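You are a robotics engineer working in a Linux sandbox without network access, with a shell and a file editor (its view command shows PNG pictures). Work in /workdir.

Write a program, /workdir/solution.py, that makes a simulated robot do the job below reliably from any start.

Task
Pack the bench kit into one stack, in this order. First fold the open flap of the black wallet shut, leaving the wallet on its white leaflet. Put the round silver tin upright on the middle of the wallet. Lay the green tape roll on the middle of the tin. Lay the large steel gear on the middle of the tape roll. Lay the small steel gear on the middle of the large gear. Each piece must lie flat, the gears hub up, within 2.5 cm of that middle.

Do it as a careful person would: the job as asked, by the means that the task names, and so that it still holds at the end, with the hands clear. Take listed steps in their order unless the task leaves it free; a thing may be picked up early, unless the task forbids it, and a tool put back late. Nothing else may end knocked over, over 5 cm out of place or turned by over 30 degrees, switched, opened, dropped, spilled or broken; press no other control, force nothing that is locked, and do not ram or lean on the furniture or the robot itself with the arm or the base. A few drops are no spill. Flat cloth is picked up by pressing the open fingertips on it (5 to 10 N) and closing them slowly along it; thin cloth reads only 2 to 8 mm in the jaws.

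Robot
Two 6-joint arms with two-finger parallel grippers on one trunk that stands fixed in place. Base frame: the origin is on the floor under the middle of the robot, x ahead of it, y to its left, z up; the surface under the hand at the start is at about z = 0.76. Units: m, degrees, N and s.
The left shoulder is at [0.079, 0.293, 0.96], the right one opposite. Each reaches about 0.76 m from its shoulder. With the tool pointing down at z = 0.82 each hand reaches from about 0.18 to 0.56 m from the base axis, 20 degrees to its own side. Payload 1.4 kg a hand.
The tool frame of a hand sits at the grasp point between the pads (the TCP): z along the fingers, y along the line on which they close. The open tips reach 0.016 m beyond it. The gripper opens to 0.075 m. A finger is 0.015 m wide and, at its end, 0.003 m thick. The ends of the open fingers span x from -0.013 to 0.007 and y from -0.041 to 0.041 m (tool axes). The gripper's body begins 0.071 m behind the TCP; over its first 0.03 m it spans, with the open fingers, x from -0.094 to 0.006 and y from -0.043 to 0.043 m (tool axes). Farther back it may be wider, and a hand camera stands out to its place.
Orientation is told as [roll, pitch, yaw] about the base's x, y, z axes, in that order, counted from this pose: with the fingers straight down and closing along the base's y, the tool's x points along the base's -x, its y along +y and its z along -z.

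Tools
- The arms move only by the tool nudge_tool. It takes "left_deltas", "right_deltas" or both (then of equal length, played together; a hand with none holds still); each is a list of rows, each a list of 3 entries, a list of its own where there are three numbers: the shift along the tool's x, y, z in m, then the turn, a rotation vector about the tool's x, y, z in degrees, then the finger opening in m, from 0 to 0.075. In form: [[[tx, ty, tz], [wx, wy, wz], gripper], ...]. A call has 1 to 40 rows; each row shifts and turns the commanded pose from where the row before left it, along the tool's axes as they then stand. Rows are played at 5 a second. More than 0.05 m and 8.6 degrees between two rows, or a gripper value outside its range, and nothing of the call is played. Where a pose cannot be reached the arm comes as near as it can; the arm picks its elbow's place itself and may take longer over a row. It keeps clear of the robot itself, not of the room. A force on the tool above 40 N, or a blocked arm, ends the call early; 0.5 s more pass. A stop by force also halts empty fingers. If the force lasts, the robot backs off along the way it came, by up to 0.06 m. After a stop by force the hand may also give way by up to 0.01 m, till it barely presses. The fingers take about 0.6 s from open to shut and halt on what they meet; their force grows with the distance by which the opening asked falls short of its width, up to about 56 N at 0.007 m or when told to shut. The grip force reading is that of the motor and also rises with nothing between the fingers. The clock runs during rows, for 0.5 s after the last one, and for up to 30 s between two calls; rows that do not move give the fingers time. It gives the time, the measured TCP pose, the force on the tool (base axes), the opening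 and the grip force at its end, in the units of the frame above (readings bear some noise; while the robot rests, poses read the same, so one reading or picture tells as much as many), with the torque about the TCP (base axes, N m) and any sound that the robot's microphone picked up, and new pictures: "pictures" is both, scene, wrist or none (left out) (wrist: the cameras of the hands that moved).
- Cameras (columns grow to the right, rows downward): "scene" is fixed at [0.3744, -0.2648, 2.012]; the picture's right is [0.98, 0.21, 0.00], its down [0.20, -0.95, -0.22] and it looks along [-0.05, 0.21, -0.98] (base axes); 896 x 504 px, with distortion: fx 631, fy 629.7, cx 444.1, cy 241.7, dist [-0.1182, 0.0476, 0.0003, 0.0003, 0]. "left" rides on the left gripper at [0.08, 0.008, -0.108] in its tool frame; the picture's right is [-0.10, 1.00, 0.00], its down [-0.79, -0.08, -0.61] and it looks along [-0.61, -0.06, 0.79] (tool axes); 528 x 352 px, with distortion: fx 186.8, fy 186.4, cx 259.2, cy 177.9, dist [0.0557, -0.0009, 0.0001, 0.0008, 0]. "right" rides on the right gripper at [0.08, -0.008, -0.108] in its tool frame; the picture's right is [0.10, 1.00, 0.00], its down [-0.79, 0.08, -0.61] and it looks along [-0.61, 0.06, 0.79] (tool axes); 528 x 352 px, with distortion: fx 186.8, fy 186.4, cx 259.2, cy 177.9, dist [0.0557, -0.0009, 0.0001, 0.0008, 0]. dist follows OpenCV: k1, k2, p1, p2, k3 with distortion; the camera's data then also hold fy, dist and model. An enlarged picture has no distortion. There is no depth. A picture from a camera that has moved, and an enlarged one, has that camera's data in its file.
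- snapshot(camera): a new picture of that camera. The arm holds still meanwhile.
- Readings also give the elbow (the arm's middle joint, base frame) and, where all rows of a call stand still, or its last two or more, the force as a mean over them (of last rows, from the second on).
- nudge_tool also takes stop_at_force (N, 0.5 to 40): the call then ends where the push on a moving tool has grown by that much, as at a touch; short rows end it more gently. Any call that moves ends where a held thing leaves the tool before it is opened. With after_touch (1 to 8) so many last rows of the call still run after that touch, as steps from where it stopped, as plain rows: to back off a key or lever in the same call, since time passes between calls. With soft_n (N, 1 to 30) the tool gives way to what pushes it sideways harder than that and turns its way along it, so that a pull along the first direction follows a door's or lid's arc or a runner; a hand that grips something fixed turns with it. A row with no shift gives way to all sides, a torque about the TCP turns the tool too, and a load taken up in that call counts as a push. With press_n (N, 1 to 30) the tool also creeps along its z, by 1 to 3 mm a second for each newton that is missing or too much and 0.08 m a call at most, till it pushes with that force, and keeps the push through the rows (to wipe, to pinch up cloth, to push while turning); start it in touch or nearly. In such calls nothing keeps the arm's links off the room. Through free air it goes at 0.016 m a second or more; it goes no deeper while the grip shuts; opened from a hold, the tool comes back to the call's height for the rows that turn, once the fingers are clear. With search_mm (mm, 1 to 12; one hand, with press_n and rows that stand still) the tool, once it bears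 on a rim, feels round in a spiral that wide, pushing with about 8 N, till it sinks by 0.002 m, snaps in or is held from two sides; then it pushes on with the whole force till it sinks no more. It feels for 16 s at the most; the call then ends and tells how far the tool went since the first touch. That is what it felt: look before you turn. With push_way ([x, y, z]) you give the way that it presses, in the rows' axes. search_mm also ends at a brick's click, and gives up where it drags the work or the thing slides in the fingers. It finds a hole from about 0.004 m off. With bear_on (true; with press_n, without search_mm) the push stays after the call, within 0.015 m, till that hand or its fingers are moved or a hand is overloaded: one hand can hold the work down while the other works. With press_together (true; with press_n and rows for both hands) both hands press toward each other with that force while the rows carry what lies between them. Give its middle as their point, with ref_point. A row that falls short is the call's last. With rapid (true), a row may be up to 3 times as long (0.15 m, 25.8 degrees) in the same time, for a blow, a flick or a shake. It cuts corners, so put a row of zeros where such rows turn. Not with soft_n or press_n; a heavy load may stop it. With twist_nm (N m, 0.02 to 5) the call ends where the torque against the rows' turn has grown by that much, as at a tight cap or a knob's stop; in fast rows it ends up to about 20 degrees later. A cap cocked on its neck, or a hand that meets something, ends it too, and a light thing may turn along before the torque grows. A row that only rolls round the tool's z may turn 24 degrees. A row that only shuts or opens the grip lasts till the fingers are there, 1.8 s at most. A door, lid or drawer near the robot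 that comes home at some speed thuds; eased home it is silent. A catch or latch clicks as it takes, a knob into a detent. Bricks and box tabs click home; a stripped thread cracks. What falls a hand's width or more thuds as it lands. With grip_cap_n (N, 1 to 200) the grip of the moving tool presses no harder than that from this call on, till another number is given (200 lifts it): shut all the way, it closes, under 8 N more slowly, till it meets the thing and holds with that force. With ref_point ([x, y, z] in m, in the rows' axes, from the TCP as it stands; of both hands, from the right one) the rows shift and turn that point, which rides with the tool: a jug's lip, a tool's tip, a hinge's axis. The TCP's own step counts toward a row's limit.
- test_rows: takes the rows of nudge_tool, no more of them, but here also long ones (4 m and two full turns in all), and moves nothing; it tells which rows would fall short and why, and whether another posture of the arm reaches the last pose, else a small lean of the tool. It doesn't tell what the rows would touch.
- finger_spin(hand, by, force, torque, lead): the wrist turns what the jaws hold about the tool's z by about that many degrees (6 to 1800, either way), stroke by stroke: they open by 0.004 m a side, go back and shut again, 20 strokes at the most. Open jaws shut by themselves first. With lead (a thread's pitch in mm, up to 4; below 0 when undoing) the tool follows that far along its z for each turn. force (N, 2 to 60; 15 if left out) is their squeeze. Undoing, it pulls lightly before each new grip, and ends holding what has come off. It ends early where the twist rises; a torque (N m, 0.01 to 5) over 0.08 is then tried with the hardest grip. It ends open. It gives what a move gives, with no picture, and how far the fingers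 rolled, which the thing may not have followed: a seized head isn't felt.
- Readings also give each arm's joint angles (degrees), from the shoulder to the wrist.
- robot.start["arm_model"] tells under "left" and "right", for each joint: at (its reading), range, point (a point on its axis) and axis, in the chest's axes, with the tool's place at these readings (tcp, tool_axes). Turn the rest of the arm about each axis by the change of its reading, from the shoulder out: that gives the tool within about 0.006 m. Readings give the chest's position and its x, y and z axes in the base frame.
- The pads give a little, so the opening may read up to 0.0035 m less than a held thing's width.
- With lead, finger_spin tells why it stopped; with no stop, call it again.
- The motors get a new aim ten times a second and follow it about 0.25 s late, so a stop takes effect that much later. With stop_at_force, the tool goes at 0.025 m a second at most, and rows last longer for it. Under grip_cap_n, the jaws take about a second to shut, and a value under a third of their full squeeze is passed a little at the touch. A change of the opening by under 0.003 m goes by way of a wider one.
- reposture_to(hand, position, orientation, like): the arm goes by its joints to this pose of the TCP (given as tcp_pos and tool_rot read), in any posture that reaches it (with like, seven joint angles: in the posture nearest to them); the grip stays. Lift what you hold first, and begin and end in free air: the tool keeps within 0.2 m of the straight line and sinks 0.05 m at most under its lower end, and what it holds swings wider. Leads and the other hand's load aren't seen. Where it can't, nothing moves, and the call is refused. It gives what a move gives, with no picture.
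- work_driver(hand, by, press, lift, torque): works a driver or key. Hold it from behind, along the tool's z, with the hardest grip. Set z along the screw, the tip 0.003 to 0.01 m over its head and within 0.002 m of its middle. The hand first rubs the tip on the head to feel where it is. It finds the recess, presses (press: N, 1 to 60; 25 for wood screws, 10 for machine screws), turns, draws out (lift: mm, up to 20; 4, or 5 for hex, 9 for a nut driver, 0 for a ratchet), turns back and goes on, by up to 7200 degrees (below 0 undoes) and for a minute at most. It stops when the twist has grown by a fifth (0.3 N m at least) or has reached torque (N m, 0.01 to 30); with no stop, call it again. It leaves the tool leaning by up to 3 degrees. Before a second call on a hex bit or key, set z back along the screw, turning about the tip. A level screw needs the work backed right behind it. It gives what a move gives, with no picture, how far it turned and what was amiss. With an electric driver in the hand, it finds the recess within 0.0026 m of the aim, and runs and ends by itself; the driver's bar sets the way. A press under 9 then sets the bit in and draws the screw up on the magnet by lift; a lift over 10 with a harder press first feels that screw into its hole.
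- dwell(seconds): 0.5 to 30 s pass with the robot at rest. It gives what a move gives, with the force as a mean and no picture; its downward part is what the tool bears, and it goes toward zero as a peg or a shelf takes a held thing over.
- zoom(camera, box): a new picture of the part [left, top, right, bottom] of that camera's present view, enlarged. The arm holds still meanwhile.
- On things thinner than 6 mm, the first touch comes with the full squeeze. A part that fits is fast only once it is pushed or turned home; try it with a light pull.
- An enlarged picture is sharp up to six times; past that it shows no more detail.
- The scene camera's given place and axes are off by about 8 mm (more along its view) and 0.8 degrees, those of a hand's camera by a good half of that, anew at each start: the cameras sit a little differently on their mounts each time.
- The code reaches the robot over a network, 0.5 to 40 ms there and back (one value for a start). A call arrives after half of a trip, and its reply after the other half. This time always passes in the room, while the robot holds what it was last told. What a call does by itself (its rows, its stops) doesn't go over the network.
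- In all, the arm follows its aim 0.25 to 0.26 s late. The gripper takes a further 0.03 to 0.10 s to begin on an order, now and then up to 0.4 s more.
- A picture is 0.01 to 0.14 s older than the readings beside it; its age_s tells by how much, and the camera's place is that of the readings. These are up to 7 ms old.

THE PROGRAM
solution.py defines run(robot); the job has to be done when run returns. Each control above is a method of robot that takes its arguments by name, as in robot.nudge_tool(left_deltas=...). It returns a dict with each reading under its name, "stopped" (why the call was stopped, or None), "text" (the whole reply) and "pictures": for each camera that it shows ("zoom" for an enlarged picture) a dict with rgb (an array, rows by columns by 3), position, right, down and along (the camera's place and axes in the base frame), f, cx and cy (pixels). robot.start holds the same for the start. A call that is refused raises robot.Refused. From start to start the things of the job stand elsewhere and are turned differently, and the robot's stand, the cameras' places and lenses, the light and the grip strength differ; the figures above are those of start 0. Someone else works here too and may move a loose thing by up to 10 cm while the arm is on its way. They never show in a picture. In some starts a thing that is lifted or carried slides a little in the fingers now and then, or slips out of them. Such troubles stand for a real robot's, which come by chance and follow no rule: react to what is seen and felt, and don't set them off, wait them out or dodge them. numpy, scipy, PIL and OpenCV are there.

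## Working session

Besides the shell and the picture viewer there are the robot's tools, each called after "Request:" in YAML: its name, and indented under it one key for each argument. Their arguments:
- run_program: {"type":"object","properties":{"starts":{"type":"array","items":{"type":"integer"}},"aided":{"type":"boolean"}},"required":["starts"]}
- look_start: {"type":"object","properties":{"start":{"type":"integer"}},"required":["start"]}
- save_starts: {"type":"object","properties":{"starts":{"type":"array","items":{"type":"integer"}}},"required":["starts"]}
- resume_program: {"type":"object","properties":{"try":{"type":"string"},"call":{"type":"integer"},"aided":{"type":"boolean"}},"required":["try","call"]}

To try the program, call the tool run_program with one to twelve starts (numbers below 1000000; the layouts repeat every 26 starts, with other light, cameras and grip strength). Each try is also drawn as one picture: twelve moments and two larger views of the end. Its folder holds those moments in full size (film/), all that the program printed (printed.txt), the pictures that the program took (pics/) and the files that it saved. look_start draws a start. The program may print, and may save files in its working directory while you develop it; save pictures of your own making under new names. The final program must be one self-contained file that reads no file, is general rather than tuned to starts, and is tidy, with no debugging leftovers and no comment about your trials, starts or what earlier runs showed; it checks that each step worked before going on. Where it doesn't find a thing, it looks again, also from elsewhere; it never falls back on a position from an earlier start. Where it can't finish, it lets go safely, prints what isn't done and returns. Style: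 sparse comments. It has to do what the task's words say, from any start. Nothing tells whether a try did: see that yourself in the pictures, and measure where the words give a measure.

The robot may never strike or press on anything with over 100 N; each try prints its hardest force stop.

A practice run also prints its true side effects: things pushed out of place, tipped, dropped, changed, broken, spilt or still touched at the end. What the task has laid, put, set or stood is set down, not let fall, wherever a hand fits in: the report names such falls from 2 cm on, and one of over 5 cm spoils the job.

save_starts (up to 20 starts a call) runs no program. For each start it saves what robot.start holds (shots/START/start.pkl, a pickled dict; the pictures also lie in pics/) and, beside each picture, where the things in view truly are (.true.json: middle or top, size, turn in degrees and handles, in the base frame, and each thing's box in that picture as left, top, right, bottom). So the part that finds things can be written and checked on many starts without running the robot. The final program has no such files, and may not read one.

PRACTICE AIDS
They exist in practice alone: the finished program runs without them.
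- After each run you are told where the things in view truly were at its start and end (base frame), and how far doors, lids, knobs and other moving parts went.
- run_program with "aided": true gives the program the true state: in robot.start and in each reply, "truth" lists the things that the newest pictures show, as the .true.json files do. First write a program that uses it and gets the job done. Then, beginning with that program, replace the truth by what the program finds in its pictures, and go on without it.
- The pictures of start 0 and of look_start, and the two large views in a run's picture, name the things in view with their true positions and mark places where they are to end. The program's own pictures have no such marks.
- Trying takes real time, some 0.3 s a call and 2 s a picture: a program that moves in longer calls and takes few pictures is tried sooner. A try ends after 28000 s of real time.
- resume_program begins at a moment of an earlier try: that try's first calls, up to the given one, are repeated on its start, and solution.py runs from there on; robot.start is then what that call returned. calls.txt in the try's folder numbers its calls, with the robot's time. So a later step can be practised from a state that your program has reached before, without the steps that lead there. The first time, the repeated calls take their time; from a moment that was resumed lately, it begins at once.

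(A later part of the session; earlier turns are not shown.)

Request:
run_program:
  starts: [1,10,13,14,15,18,19,21]

```text
start 1: the program ran to its end; ended at 780 s after 577 calls; force stops 0; side effects: none; picture: runs/035_start1/film.png
truly, at the start (base frame, m): wallet flap middle [0.674, -0.088, 0.791], turned to 150.3 degrees (shut 0.0, open 175.0); grease tin middle [0.53, 0.15, 0.773], turned -90.0 degrees; wallet middle [0.659, 0.015, 0.767], turned -82.0 degrees; insulating tape middle [0.453, -0.033, 0.769], turned 153.0 degrees; grease tin lid middle [0.53, 0.15, 0.784], turned -90.0 degrees; large spur gear middle [0.569, -0.21, 0.768], turned -129.0 degrees; small spur gear middle [0.451, 0.182, 0.768], turned 157.0 degrees; measuring jug middle [0.49, -0.53, 0.858], turned -90.0 degrees; motor lead middle [0.667, 0.206, 0.766]; five-way motor plug middle [0.662, 0.234, 0.764], turned -13.0 degrees; pinion middle [0.693, 0.171, 0.79], turned to -0.0 degrees (shut 0.0, open 360.0); hollow-ended pulley middle [0.688, 0.249, 0.79], turned to 0.0 degrees (shut 0.0, open 360.0); brass-pinion round stepper motor middle [0.692, 0.173, 0.771], turned -146.0 degrees; ferrite-lead round stepper motor middle [0.69, 0.249, 0.77], turned -91.0 degrees; parts leaflet middle [0.674, 0.02, 0.762], its own corners [[0.591, 0.092, 0.76], [0.591, 0.08, 0.761], [0.744, 0.091, 0.772], [0.747, 0.102, 0.76]], 52% lying open; brushed motor middle [0.674, 0.369, 0.779], turned 91.0 degrees
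truly, at the end (base frame, m): wallet flap middle [0.664, 0.02, 0.775], turned to -0.0 degrees (shut 0.0, open 175.0); grease tin middle [0.666, 0.027, 0.792], turned -99.0 degrees; insulating tape middle [0.669, 0.025, 0.817], turned 170.0 degrees; grease tin lid middle [0.666, 0.027, 0.803], turned -99.0 degrees; large spur gear middle [0.666, 0.024, 0.834], turned -103.0 degrees; small spur gear middle [0.666, 0.025, 0.85], turned 152.0 degrees; measuring jug middle [0.49, -0.53, 0.858], turned -90.0 degrees
truly, parts that move: wallet flap turns from 0 (shut) to 175 (open) degrees: 150.3 at the start, 0 to 150.3 on the way, -0 at the end; pinion turns from 0 (shut) to 360 (open) degrees: -0 at the start, -0 to -0 on the way, -0 at the end; hollow-ended pulley turns from 0 (shut) to 360 (open) degrees: 0 at the start, 0 to 0 on the way, 0 at the end; tester power key slides from 0 (shut) to 2 (open) mm: -0 at the start, -0 to -0 on the way, -0 at the end; tester speed dial turns from 0 (shut) to 120 (open) degrees: 0 at the start, 0 to 0 on the way, 0 at the end; tester run key slides from 0 (shut) to 2 (open) mm: -0 at the start, -0 to -0 on the way, -0 at the end; tester ohm key slides from 0 (shut) to 2 (open) mm: -0 at the start, -0 to -0 on the way, -0 at the end; tester direction knob turns from 0 (shut) to 60 (open) degrees: 0 at the start, 0 to 0 on the way, 0 at the end

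start 10: the program ran to its end; ended at 318 s after 150 calls; force stops 0; side effects: none; picture: runs/035_start10/film.png
truly, at the start (base frame, m): wallet flap middle [0.442, -0.062, 0.791], turned to 150.0 degrees (shut 0.0, open 175.0); grease tin middle [0.43, 0.15, 0.773], turned -90.0 degrees; wallet middle [0.543, -0.04, 0.767], turned -168.0 degrees; insulating tape middle [0.306, -0.289, 0.769], turned -149.0 degrees; grease tin lid middle [0.43, 0.15, 0.784], turned -90.0 degrees; large spur gear middle [0.445, -0.148, 0.768], turned 169.0 degrees; small spur gear middle [0.399, 0.063, 0.768], turned 25.0 degrees; tester power key middle [0.564, -0.25, 0.814], slid to -0.0 (shut 0.0, open 0.002); tester run key middle [0.564, -0.281, 0.814], slid to -0.0 (shut 0.0, open 0.002); tester ohm key middle [0.564, -0.312, 0.814], slid to -0.0 (shut 0.0, open 0.002); tester speed dial middle [0.595, -0.26, 0.821], turned to 0.0 degrees (shut 0.0, open 120.0); tester direction knob middle [0.595, -0.308, 0.821], turned to 0.0 degrees (shut 0.0, open 60.0); measuring jug middle [0.39, -0.53, 0.858], turned -90.0 degrees; stepper tester middle [0.6, -0.23, 0.786], turned -90.0 degrees; parts leaflet middle [0.549, -0.054, 0.762], its own corners [[0.615, 0.033, 0.76], [0.603, 0.033, 0.761], [0.626, -0.12, 0.765], [0.636, -0.122, 0.76]], 52% lying open; motor lead middle [0.567, 0.206, 0.766]
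truly, at the end (base frame, m): wallet flap middle [0.564, -0.031, 0.775], turned to -0.0 degrees (shut 0.0, open 175.0); grease tin middle [0.43, 0.15, 0.773], turned -90.0 degrees; wallet middle [0.564, -0.031, 0.766], turned -164.0 degrees; insulating tape middle [0.306, -0.289, 0.769], turned -149.0 degrees; grease tin lid middle [0.43, 0.15, 0.784], turned -90.0 degrees; large spur gear middle [0.445, -0.148, 0.768], turned 169.0 degrees; small spur gear middle [0.399, 0.063, 0.768], turned 25.0 degrees; parts leaflet middle [0.561, -0.05, 0.763], its own corners [[0.612, 0.034, 0.76], [0.617, 0.043, 0.76], [0.647, -0.11, 0.76], [0.635, -0.12, 0.76]], 46% lying open; tester power key middle [0.564, -0.25, 0.814], slid to -0.0 (shut 0.0, open 0.002); tester speed dial middle [0.595, -0.26, 0.821], turned to 0.0 degrees (shut 0.0, open 120.0); end-stop lever middle [0.639, 0.091, 0.777], turned to -0.0 degrees (shut 0.0, open 8.0); tester run key middle [0.564, -0.281, 0.814], slid to -0.0 (shut 0.0, open 0.002); stepper tester middle [0.6, -0.23, 0.786], turned -90.0 degrees; end-stop block middle [0.654, 0.104, 0.773], turned -90.0 degrees; thin guide rod middle [0.697, 0.039, 0.764], turned -91.0 degrees; thin guide rod middle [0.706, 0.035, 0.764], turned -91.0 degrees
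truly, parts that move: wallet flap turns from 0 (shut) to 175 (open) degrees: 150 at the start, -0 to 150.3 on the way, -0 at the end; tester power key slides from 0 (shut) to 2 (open) mm: -0 at the start, -0 to -0 on the way, -0 at the end; tester run key slides from 0 (shut) to 2 (open) mm: -0 at the start, -0 to -0 on the way, -0 at the end; tester ohm key slides from 0 (shut) to 2 (open) mm: -0 at the start, -0 to -0 on the way, -0 at the end; tester speed dial turns from 0 (shut) to 120 (open) degrees: 0 at the start, 0 to 0 on the way, 0 at the end; tester direction knob turns from 0 (shut) to 60 (open) degrees: 0 at the start, 0 to 0 on the way, 0 at the end; pinion turns from 0 (shut) to 360 (open) degrees: -0 at the start, -0 to -0 on the way, -0 at the end; pinion turns from 0 (shut) to 360 (open) degrees: -0 at the start, -0 to -0 on the way, -0 at the end

start 13: the program ran to its end; ended at 382 s after 248 calls; force stops 0; side effects: none; picture: runs/035_start13/film.png
truly, at the start (base frame, m): wallet flap middle [0.545, 0.074, 0.791], turned to 150.2 degrees (shut 0.0, open 175.0); grease tin middle [0.43, 0.1, 0.773], turned -90.0 degrees; wallet middle [0.549, -0.03, 0.767], turned 92.0 degrees; insulating tape middle [0.497, -0.258, 0.769], turned -9.0 degrees; grease tin lid middle [0.43, 0.1, 0.784], turned -90.0 degrees; large spur gear middle [0.456, -0.368, 0.768], turned -77.0 degrees; small spur gear middle [0.434, -0.09, 0.768], turned 29.0 degrees; phase wire middle [0.567, 0.39, 0.765]; phase wire middle [0.567, 0.385, 0.766]; phase wire middle [0.567, 0.38, 0.767]; rubber stamp middle [0.57, 0.63, 0.794], turned -90.0 degrees; tester power key middle [0.564, -0.3, 0.814], slid to -0.0 (shut 0.0, open 0.002);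 tester run key middle [0.564, -0.331, 0.814], slid to -0.0 (shut 0.0, open 0.002); motor bell middle [0.606, 0.4, 0.774], turned to 0.1 degrees (shut 0.0, open 360.0); brushless motor middle [0.605, 0.382, 0.775], turned 177.0 degrees; brushed motor middle [0.574, 0.319, 0.779], turned 91.0 degrees
truly, at the end (base frame, m): wallet flap middle [0.561, -0.036, 0.775], turned to -0.0 degrees (shut 0.0, open 175.0); grease tin middle [0.567, -0.042, 0.792], turned -115.0 degrees; wallet middle [0.561, -0.036, 0.765], turned 94.0 degrees; insulating tape middle [0.565, -0.043, 0.817], turned 11.0 degrees; grease tin lid middle [0.567, -0.042, 0.803], turned -115.0 degrees; large spur gear middle [0.568, -0.042, 0.834], turned -40.0 degrees; small spur gear middle [0.567, -0.044, 0.85], turned 28.0 degrees; measuring jug middle [0.39, -0.58, 0.858], turned -90.0 degrees; vice jaw middle [0.25, 0.99, 0.83], slid to 0.0 (shut 0.0, open 0.08); vice screw bar middle [0.175, 0.99, 0.806], turned to 0.0 degrees (shut 0.0, open 200.0)
truly, parts that move: wallet flap turns from 0 (shut) to 175 (open) degrees: 150.2 at the start, -0 to 151.2 on the way, -0 at the end; tester power key slides from 0 (shut) to 2 (open) mm: -0 at the start, -0 to -0 on the way, -0 at the end; tester run key slides from 0 (shut) to 2 (open) mm: -0 at the start, -0 to -0 on the way, -0 at the end; motor bell turns from 0 (shut) to 360 (open) degrees: 0.1 at the start, 0.1 to 0.1 on the way, 0.1 at the end; ultrasonic bath timer knob turns from 0 (shut) to 270 (open) degrees: 0 at the start, 0 to 0 on the way, 0 at the end; vice jaw slides from 0 (shut) to 80 (open) mm: 0 at the start, 0 to 0 on the way, 0 at the end; vice screw bar turns from 0 (shut) to 200 (open) degrees: 0 at the start, 0 to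 0 on the way, 0 at the end; pinion turns from 0 (shut) to 360 (open) degrees: -0 at the start, -0 to -0 on the way, -0 at the end

start 14: the program ran to its end; ended at 339 s after 224 calls; force stops 0; side effects: none; picture: runs/035_start14/film.png
truly, at the start (base frame, m): wallet flap middle [0.621, -0.026, 0.791], turned to 149.7 degrees (shut 0.0, open 175.0); grease tin middle [0.48, 0.1, 0.773], turned -90.0 degrees; wallet middle [0.541, -0.092, 0.767], turned 40.0 degrees; insulating tape middle [0.507, -0.338, 0.769], turned 28.0 degrees; grease tin lid middle [0.48, 0.1, 0.784], turned -90.0 degrees; large spur gear middle [0.433, -0.238, 0.768], turned 19.0 degrees; small spur gear middle [0.349, -0.118, 0.768], turned 70.0 degrees; parts leaflet middle [0.529, -0.082, 0.762], its own corners [[0.511, -0.19, 0.76], [0.521, -0.184, 0.761], [0.43, -0.058, 0.763], [0.421, -0.062, 0.76]], 52% lying open; motor lead middle [0.617, 0.156, 0.766]; five-way motor plug middle [0.612, 0.184, 0.764], turned -13.0 degrees; pinion middle [0.643, 0.121, 0.79], turned to -0.0 degrees (shut 0.0, open 360.0); brass-pinion round stepper motor middle [0.642, 0.122, 0.771], turned -146.0 degrees; hollow-ended pulley middle [0.638, 0.199, 0.79], turned to 0.0 degrees (shut 0.0, open 360.0); tester power key middle [0.614, -0.3, 0.814], slid to -0.0 (shut 0.0, open 0.002); ferrite-lead round stepper motor middle [0.64, 0.199, 0.77], turned -91.0 degrees; tester run key middle [0.614, -0.331, 0.814], slid to -0.0 (shut 0.0, open 0.002)
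truly, at the end (base frame, m): wallet flap middle [0.542, -0.096, 0.775], turned to -0.0 degrees (shut 0.0, open 175.0); grease tin middle [0.534, -0.101, 0.792], turned -111.0 degrees; wallet middle [0.542, -0.096, 0.765], turned 43.0 degrees; insulating tape middle [0.539, -0.098, 0.817], turned 55.0 degrees; grease tin lid middle [0.534, -0.101, 0.803], turned -111.0 degrees; large spur gear middle [0.538, -0.099, 0.834], turned 31.0 degrees; small spur gear middle [0.539, -0.097, 0.85], turned 60.0 degrees; measuring jug middle [0.44, -0.58, 0.858], turned -90.0 degrees; vice screw bar middle [0.225, 0.99, 0.806], turned to 0.0 degrees (shut 0.0, open 200.0); vice jaw middle [0.3, 0.99, 0.83], slid to 0.0 (shut 0.0, open 0.08)
truly, parts that move: wallet flap turns from 0 (shut) to 175 (open) degrees: 149.7 at the start, -0 to 150.3 on the way, -0 at the end; pinion turns from 0 (shut) to 360 (open) degrees: -0 at the start, -0 to -0 on the way, -0 at the end; hollow-ended pulley turns from 0 (shut) to 360 (open) degrees: 0 at the start, 0 to 0 on the way, 0 at the end; tester power key slides from 0 (shut) to 2 (open) mm: -0 at the start, -0 to -0 on the way, -0 at the end; tester run key slides from 0 (shut) to 2 (open) mm: -0 at the start, -0 to -0 on the way, -0 at the end; vice screw bar turns from 0 (shut) to 200 (open) degrees: 0 at the start, 0 to 0 on the way, 0 at the end; vice jaw slides from 0 (shut) to 80 (open) mm: 0 at the start, 0 to 0 on the way, 0 at the end; tester speed dial turns from 0 (shut) to 120 (open) degrees: 0 at the start, 0 to 0 on the way, 0 at the end

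start 15: the program ran to its end; ended at 441 s after 278 calls; force stops 0; side effects: none; picture: runs/035_start15/film.png
truly, at the start (base frame, m): wallet flap middle [0.628, 0.097, 0.791], turned to 150.6 degrees (shut 0.0, open 175.0); grease tin middle [0.48, 0.2, 0.773], turned -90.0 degrees; wallet middle [0.602, -0.004, 0.767], turned 76.0 degrees; insulating tape middle [0.39, -0.2, 0.769], turned -79.0 degrees; grease tin lid middle [0.48, 0.2, 0.784], turned -90.0 degrees; large spur gear middle [0.514, -0.227, 0.768], turned 116.0 degrees; small spur gear middle [0.429, 0.008, 0.768], turned -84.0 degrees; tester power key middle [0.614, -0.2, 0.814], slid to -0.0 (shut 0.0, open 0.002); tester run key middle [0.614, -0.231, 0.814], slid to -0.0 (shut 0.0, open 0.002); tester ohm key middle [0.614, -0.262, 0.814], slid to -0.0 (shut 0.0, open 0.002); measuring jug middle [0.44, -0.48, 0.858], turned -90.0 degrees; tester speed dial middle [0.645, -0.21, 0.821], turned to 0.0 degrees (shut 0.0, open 120.0); tester direction knob middle [0.645, -0.258, 0.821], turned to 0.0 degrees (shut 0.0, open 60.0); stepper tester middle [0.65, -0.18, 0.786], turned -90.0 degrees; parts leaflet middle [0.587, -0.003, 0.762], its own corners [[0.636, -0.1, 0.76], [0.641, -0.09, 0.76], [0.493, -0.042, 0.764], [0.488, -0.051, 0.76]], 52% lying open; motor lead middle [0.617, 0.256, 0.766]
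truly, at the end (base frame, m): wallet flap middle [0.601, -0.012, 0.775], turned to -0.0 degrees (shut 0.0, open 175.0); grease tin middle [0.598, -0.02, 0.792], turned -168.0 degrees; wallet middle [0.601, -0.012, 0.765], turned 79.0 degrees; insulating tape middle [0.598, -0.021, 0.817], turned -70.0 degrees; grease tin lid middle [0.598, -0.02, 0.803], turned -168.0 degrees; large spur gear middle [0.602, -0.02, 0.834], turned 135.0 degrees; small spur gear middle [0.601, -0.022, 0.85], turned -83.0 degrees; measuring jug middle [0.44, -0.48, 0.858], turned -90.0 degrees
truly, parts that move: wallet flap turns from 0 (shut) to 175 (open) degrees: 150.6 at the start, -0 to 150.7 on the way, -0 at the end; tester power key slides from 0 (shut) to 2 (open) mm: -0 at the start, -0 to -0 on the way, -0 at the end; tester run key slides from 0 (shut) to 2 (open) mm: -0 at the start, -0 to -0 on the way, -0 at the end; tester ohm key slides from 0 (shut) to 2 (open) mm: -0 at the start, -0 to -0 on the way, -0 at the end; tester speed dial turns from 0 (shut) to 120 (open) degrees: 0 at the start, 0 to 0 on the way, 0 at the end; tester direction knob turns from 0 (shut) to 60 (open) degrees: 0 at the start, 0 to 0 on the way, 0 at the end; ultrasonic bath timer knob turns from 0 (shut) to 270 (open) degrees: 0 at the start, 0 to 0 on the way, 0 at the end; pinion turns from 0 (shut) to 360 (open) degrees: -0 at the start, -0 to -0 on the way, -0 at the end

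start 18: the program ran to its end; ended at 413 s after 247 calls; force stops 0; side effects: wallet was pushed out of place; picture: runs/035_start18/film.png
truly, at the start (base frame, m): wallet flap middle [0.575, -0.101, 0.79], turned to 150.9 degrees (shut 0.0, open 175.0); grease tin middle [0.43, 0.1, 0.773], turned -90.0 degrees; wallet middle [0.573, 0.004, 0.768], turned -89.0 degrees; insulating tape middle [0.323, -0.262, 0.769], turned -37.0 degrees; grease tin lid middle [0.43, 0.1, 0.784], turned -90.0 degrees; large spur gear middle [0.448, -0.121, 0.768], turned 32.0 degrees; small spur gear middle [0.328, -0.12, 0.768], turned -89.0 degrees; tester power key middle [0.564, -0.3, 0.814], slid to -0.0 (shut 0.0, open 0.002); tester run key middle [0.564, -0.331, 0.814], slid to -0.0 (shut 0.0, open 0.002); tester ohm key middle [0.564, -0.362, 0.814], slid to -0.0 (shut 0.0, open 0.002); tester speed dial middle [0.595, -0.31, 0.821], turned to 0.0 degrees (shut 0.0, open 120.0); tester direction knob middle [0.595, -0.358, 0.821], turned to 0.0 degrees (shut 0.0, open 60.0); stepper tester middle [0.6, -0.28, 0.786], turned -90.0 degrees; motor lead middle [0.567, 0.156, 0.766]; pinion middle [0.593, 0.121, 0.79], turned to -0.0 degrees (shut 0.0, open 360.0); parts leaflet middle [0.587, 0.006, 0.762], its own corners [[0.512, 0.086, 0.76], [0.514, 0.076, 0.761], [0.669, 0.067, 0.762], [0.668, 0.08, 0.76]], 52% lying open
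truly, at the end (base frame, m): wallet flap middle [0.504, 0.035, 0.775], turned to -0.0 degrees (shut 0.0, open 175.0); grease tin middle [0.503, 0.038, 0.792], turned -113.0 degrees; wallet middle [0.504, 0.034, 0.765], turned -95.0 degrees; insulating tape middle [0.503, 0.035, 0.817], turned 1.0 degrees; grease tin lid middle [0.503, 0.038, 0.803], turned -113.0 degrees; large spur gear middle [0.487, 0.035, 0.834], turned 50.0 degrees; small spur gear middle [0.487, 0.036, 0.85], turned -65.0 degrees; measuring jug middle [0.39, -0.58, 0.858], turned -90.0 degrees; vice jaw middle [0.25, 0.99, 0.83], slid to 0.0 (shut 0.0, open 0.08); rubber stamp middle [0.57, 0.63, 0.794], turned -90.0 degrees
truly, parts that move: wallet flap turns from 0 (shut) to 175 (open) degrees: 150.9 at the start, 0 to 150.9 on the way, -0 at the end; tester power key slides from 0 (shut) to 2 (open) mm: -0 at the start, -0 to -0 on the way, -0 at the end; tester run key slides from 0 (shut) to 2 (open) mm: -0 at the start, -0 to -0 on the way, -0 at the end; tester ohm key slides from 0 (shut) to 2 (open) mm: -0 at the start, -0 to -0 on the way, -0 at the end; tester speed dial turns from 0 (shut) to 120 (open) degrees: 0 at the start, 0 to 0 on the way, 0 at the end; tester direction knob turns from 0 (shut) to 60 (open) degrees: 0 at the start, 0 to 0 on the way, 0 at the end; pinion turns from 0 (shut) to 360 (open) degrees: -0 at the start, -0 to -0 on the way, -0 at the end; ultrasonic bath timer knob turns from 0 (shut) to 270 (open) degrees: 0 at the start, 0 to 0 on the way, 0 at the end

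start 19: the program ran to its end; ended at 364 s after 233 calls; force stops 0; side effects: none; picture: runs/035_start19/film.png
truly, at the start (base frame, m): wallet flap middle [0.692, 0.093, 0.791], turned to 150.4 degrees (shut 0.0, open 175.0); grease tin middle [0.48, 0.2, 0.773], turned -90.0 degrees; wallet middle [0.591, 0.069, 0.767], turned 13.0 degrees; insulating tape middle [0.446, -0.246, 0.769], turned -132.0 degrees; grease tin lid middle [0.48, 0.2, 0.784], turned -90.0 degrees; large spur gear middle [0.539, -0.174, 0.768], turned 158.0 degrees; small spur gear middle [0.458, 0.014, 0.768], turned 148.0 degrees; parts leaflet middle [0.585, 0.083, 0.762], its own corners [[0.521, -0.006, 0.76], [0.533, -0.005, 0.761], [0.507, 0.148, 0.763], [0.496, 0.149, 0.76]], 52% lying open; tester power key middle [0.614, -0.2, 0.814], slid to -0.0 (shut 0.0, open 0.002); tester run key middle [0.614, -0.231, 0.814], slid to -0.0 (shut 0.0, open 0.002); measuring jug middle [0.44, -0.48, 0.858], turned -90.0 degrees; tester ohm key middle [0.614, -0.262, 0.814], slid to -0.0 (shut 0.0, open 0.002); tester speed dial middle [0.645, -0.21, 0.821], turned to 0.0 degrees (shut 0.0, open 120.0); motor lead middle [0.617, 0.256, 0.766]; pinion middle [0.643, 0.221, 0.79], turned to -0.0 degrees (shut 0.0, open 360.0); five-way motor plug middle [0.612, 0.284, 0.764], turned -13.0 degrees
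truly, at the end (base frame, m): wallet flap middle [0.595, 0.066, 0.775], turned to -0.0 degrees (shut 0.0, open 175.0); wallet middle [0.595, 0.066, 0.765], turned 18.0 degrees; insulating tape middle [0.587, 0.062, 0.817], turned -104.0 degrees; grease tin lid middle [0.59, 0.063, 0.803], turned -101.0 degrees; large spur gear middle [0.588, 0.063, 0.834], turned 178.0 degrees; small spur gear middle [0.587, 0.064, 0.85], turned 159.0 degrees; measuring jug middle [0.44, -0.48, 0.858], turned -90.0 degrees
truly, parts that move: wallet flap turns from 0 (shut) to 175 (open) degrees: 150.4 at the start, -0 to 150.4 on the way, -0 at the end; tester power key slides from 0 (shut) to 2 (open) mm: -0 at the start, -0 to -0 on the way, -0 at the end; tester run key slides from 0 (shut) to 2 (open) mm: -0 at the start, -0 to -0 on the way, -0 at the end; tester ohm key slides from 0 (shut) to 2 (open) mm: -0 at the start, -0 to -0 on the way, -0 at the end; tester speed dial turns from 0 (shut) to 120 (open) degrees: 0 at the start, 0 to 0 on the way, 0 at the end; pinion turns from 0 (shut) to 360 (open) degrees: -0 at the start, -0 to -0 on the way, -0 at the end; pinion turns from 0 (shut) to 360 (open) degrees: -0 at the start, -0 to -0 on the way, -0 at the end; hollow-ended pulley turns from 0 (shut) to 360 (open) degrees: 0 at the start, 0 to 0 on the way, 0 at the end

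start 21: the program ran to its end; ended at 334 s after 218 calls; force stops 0; side effects: none; picture: runs/035_start21/film.png
truly, at the start (base frame, m): wallet flap middle [0.693, -0.034, 0.792], turned to 149.2 degrees (shut 0.0, open 175.0); grease tin middle [0.48, 0.1, 0.773], turned -90.0 degrees; wallet middle [0.601, -0.081, 0.767], turned 27.0 degrees; insulating tape middle [0.466, -0.142, 0.769], turned 41.0 degrees; grease tin lid middle [0.48, 0.1, 0.784], turned -90.0 degrees; large spur gear middle [0.415, -0.273, 0.768], turned 166.0 degrees; small spur gear middle [0.386, 0.048, 0.768], turned 120.0 degrees; tester power key middle [0.614, -0.3, 0.814], slid to -0.0 (shut 0.0, open 0.002); tester run key middle [0.614, -0.331, 0.814], slid to -0.0 (shut 0.0, open 0.002); tester ohm key middle [0.614, -0.362, 0.814], slid to -0.0 (shut 0.0, open 0.002); tester speed dial middle [0.645, -0.31, 0.821], turned to 0.0 degrees (shut 0.0, open 120.0); parts leaflet middle [0.591, -0.069, 0.762], its own corners [[0.55, -0.17, 0.76], [0.562, -0.167, 0.761], [0.5, -0.024, 0.763], [0.49, -0.026, 0.76]], 52% lying open; tester direction knob middle [0.645, -0.358, 0.821], turned to 0.0 degrees (shut 0.0, open 60.0); stepper tester middle [0.65, -0.28, 0.786], turned -90.0 degrees; measuring jug middle [0.44, -0.58, 0.858], turned -90.0 degrees; motor lead middle [0.617, 0.156, 0.766]
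truly, at the end (base frame, m): wallet flap middle [0.609, -0.088, 0.775], turned to -0.0 degrees (shut 0.0, open 175.0); grease tin middle [0.601, -0.092, 0.792], turned -112.0 degrees; wallet middle [0.609, -0.088, 0.765], turned 30.0 degrees; insulating tape middle [0.6, -0.093, 0.817], turned 42.0 degrees; grease tin lid middle [0.601, -0.092, 0.803], turned -112.0 degrees; large spur gear middle [0.601, -0.093, 0.834], turned -172.0 degrees; small spur gear middle [0.6, -0.094, 0.85], turned 93.0 degrees; measuring jug middle [0.44, -0.58, 0.858], turned -90.0 degrees; vice screw bar middle [0.225, 0.99, 0.806], turned to 0.0 degrees (shut 0.0, open 200.0); vice jaw middle [0.3, 0.99, 0.83], slid to 0.0 (shut 0.0, open 0.08)
truly, parts that move: wallet flap turns from 0 (shut) to 175 (open) degrees: 149.2 at the start, -0 to 149.2 on the way, -0 at the end; tester power key slides from 0 (shut) to 2 (open) mm: -0 at the start, -0 to -0 on the way, -0 at the end; tester run key slides from 0 (shut) to 2 (open) mm: -0 at the start, -0 to -0 on the way, -0 at the end; tester ohm key slides from 0 (shut) to 2 (open) mm: -0 at the start, -0 to -0 on the way, -0 at the end; tester speed dial turns from 0 (shut) to 120 (open) degrees: 0 at the start, 0 to 0 on the way, 0 at the end; tester direction knob turns from 0 (shut) to 60 (open) degrees: 0 at the start, 0 to 0 on the way, 0 at the end; vice screw bar turns from 0 (shut) to 200 (open) degrees: 0 at the start, 0 to 0 on the way, 0 at the end; vice jaw slides from 0 (shut) to 80 (open) mm: 0 at the start, 0 to 0 on the way, 0 at the end
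```

```bash
cd /workdir; for s in 1 10 13 14 15 18 19 21; do echo "== $s $(stat -c %y runs/035_start$s/log.txt | cut -c12-19)"; grep -E "FAILED|PLAN|STOP|RELAY|Not done|Error|pinned|dragged" runs/035_start$s/log.txt | cut -c1-110 | paste -sd'|' | cut -c1-1200; done
```

```text
== 1 00:13:00
pinned [ 4.7 -2.2 -1.1] [ 6.  -2.   1.9]|dragged [-6.4 -0.7  0. ] 6.5|PLAN silver tin left 0.0 48 50|PLAN green tape roll left 0.0 48 50|RELAY [ 0.444 -0.003  0.76 ]|PLAN large gear right 0.0 27 27|PLAN large gear left 15.0 48 52|PLAN small gear left 0.0 48 50|FAILED the small gear has slid too far in the fingers|PLAN small gear left 0.0 48 52|FAILED the green tape roll was not found|FAILED the green tape roll was not found|FAILED the green tape roll was not found|FAILED the green tape roll was not found|FAILED the green tape roll was not found|FAILED the green tape roll was not found|    if FAILS[0]>=LIMIT[0]: raise KeyError('too many failures')|KeyError: 'too many failures'
== 10 23:59:03
pinned [ 2.4 -2.8 10.2] [ 1.6 -1.4  3. ]|FAILED the wallet is not where it was seen|FAILED the wallet is not where it was seen|FAILED the wallet is not where it was seen|FAILED the wallet is not where it was seen|FAILED the wallet is not where it was seen|FAILED the wallet is not where it was seen|FAILED the wallet is not where it was seen|    if FAILS[0]>=LIMIT[0]: raise KeyError('too many failures')|KeyError: 'too many failures'
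== 13 00:08:29
pinned [ 2.   2.3 -4.3] [ 0.9 -0.8  6.2]|dragged [-9.2 -2.5  0. ] -6.9|PLAN silver tin right 0.0 33 33|PLAN green tape roll right 0.0 42 42|PLAN large gear right 0.0 39 39|PLAN small gear right 0.0 33 33
== 14 23:59:09
pinned [ 1.8  2.7 -6.3] [ 0.6 -0.3  5.7]|dragged [-1.8  4.1  0. ] -3.8|PLAN silver tin right 0.0 30 30|PLAN green tape roll right 0.0 36 36|PLAN large gear right 0.0 24 24|PLAN small gear right 0.0 24 24
== 15 00:06:14
pinned [ 5.   1.3 -2.8] [0.3 0.4 4.4]|dragged [-1.6 11.6  0. ] -2.1|PLAN silver tin right 0.0 48 48|FAILED the fingers did not get down beside the silver tin|PLAN silver tin left 60.0 45 45|PLAN green tape roll right 0.0 42 42|PLAN large gear right 0.0 45 45|PLAN small gear right 0.0 42 42|STOP 387.7 0.0018|FAILED the right arm did not get through (stopped in row 4 (right hand): the held thing left the tool; the com|PLAN small gear right -15.0 42 42
== 18 00:08:17
pinned [ 2.1 -3.8 -4.3] [ 6.1 -2.4  3.1]|dragged [-1.9 -8.7  0. ] 1.6|PLAN silver tin right 0.0 39 39|PLAN green tape roll left 0.0 39 39|PLAN large gear left 0.0 39 39|PLAN small gear left 0.0 39 39
== 19 00:01:23
pinned [ 1.5  2.8 -2.6] [1.6 1.3 2.7]|dragged [-3.7  3.3  0. ] -3.9|PLAN silver tin left 0.0 33 33|PLAN green tape roll right 0.0 48 48|PLAN large gear right 0.0 48 48|PLAN small gear left 0.0 36 36
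== 21 23:59:46
pinned [ 5.5  2.7 -1.6] [-2.5 -0.8  3.6]|dragged [-8.8  8.   0. ] -2.6|PLAN silver tin right 0.0 36 36|PLAN green tape roll right 0.0 36 36|PLAN large gear right 0.0 36 36|PLAN small gear right 0.0 36 36
```

```bash
cd /workdir && ls && wc -l vis.py srch.py wal.py arm.py fold.py eyes.py task.py
```

```text
__pycache__
a.txt
arm.py
b.txt
bench.pkl
build.py
built.py
dbg.py
dev.py
dev_solution.py
eyes.py
fits.pkl
fold.py
last.sh
lib0.py
m.png
m1.png
m2.png
mont.py
old
pics
plot.py
runs
shots
solution.py
srch.py
start0
summ.py
t_b2.py
t_bath.py
t_bench.py
t_body.py
t_brute.py
t_c.py
t_chroma.py
t_crop.py
t_ctl.py
t_dim.py
t_fing.py
t_fing2.py
t_fit.py
t_gnd.py
t_gnd2.py
t_grip.py
t_hand.py
t_lag.py
t_lag2.py
t_lag3.py
t_lag4.py
t_lag5.py
t_lag6.py
t_marg.py
t_marg2.py
t_mk.py
t_neg.py
t_plan.py
t_q.py
t_reach.py
t_refit.py
t_refit2.py
t_scale.py
t_small.py
t_small2.py
t_srch.py
t_stk.py
t_tab.py
t_tall.py
t_trk.py
t_view.py
t_w4.py
t_wal.py
t_wal2.py
t_wal3.py
task.py
vis.py
wal.py
  381 vis.py
   49 srch.py
  162 wal.py
  373 arm.py
  187 fold.py
  246 eyes.py
  412 task.py
 1810 total
```

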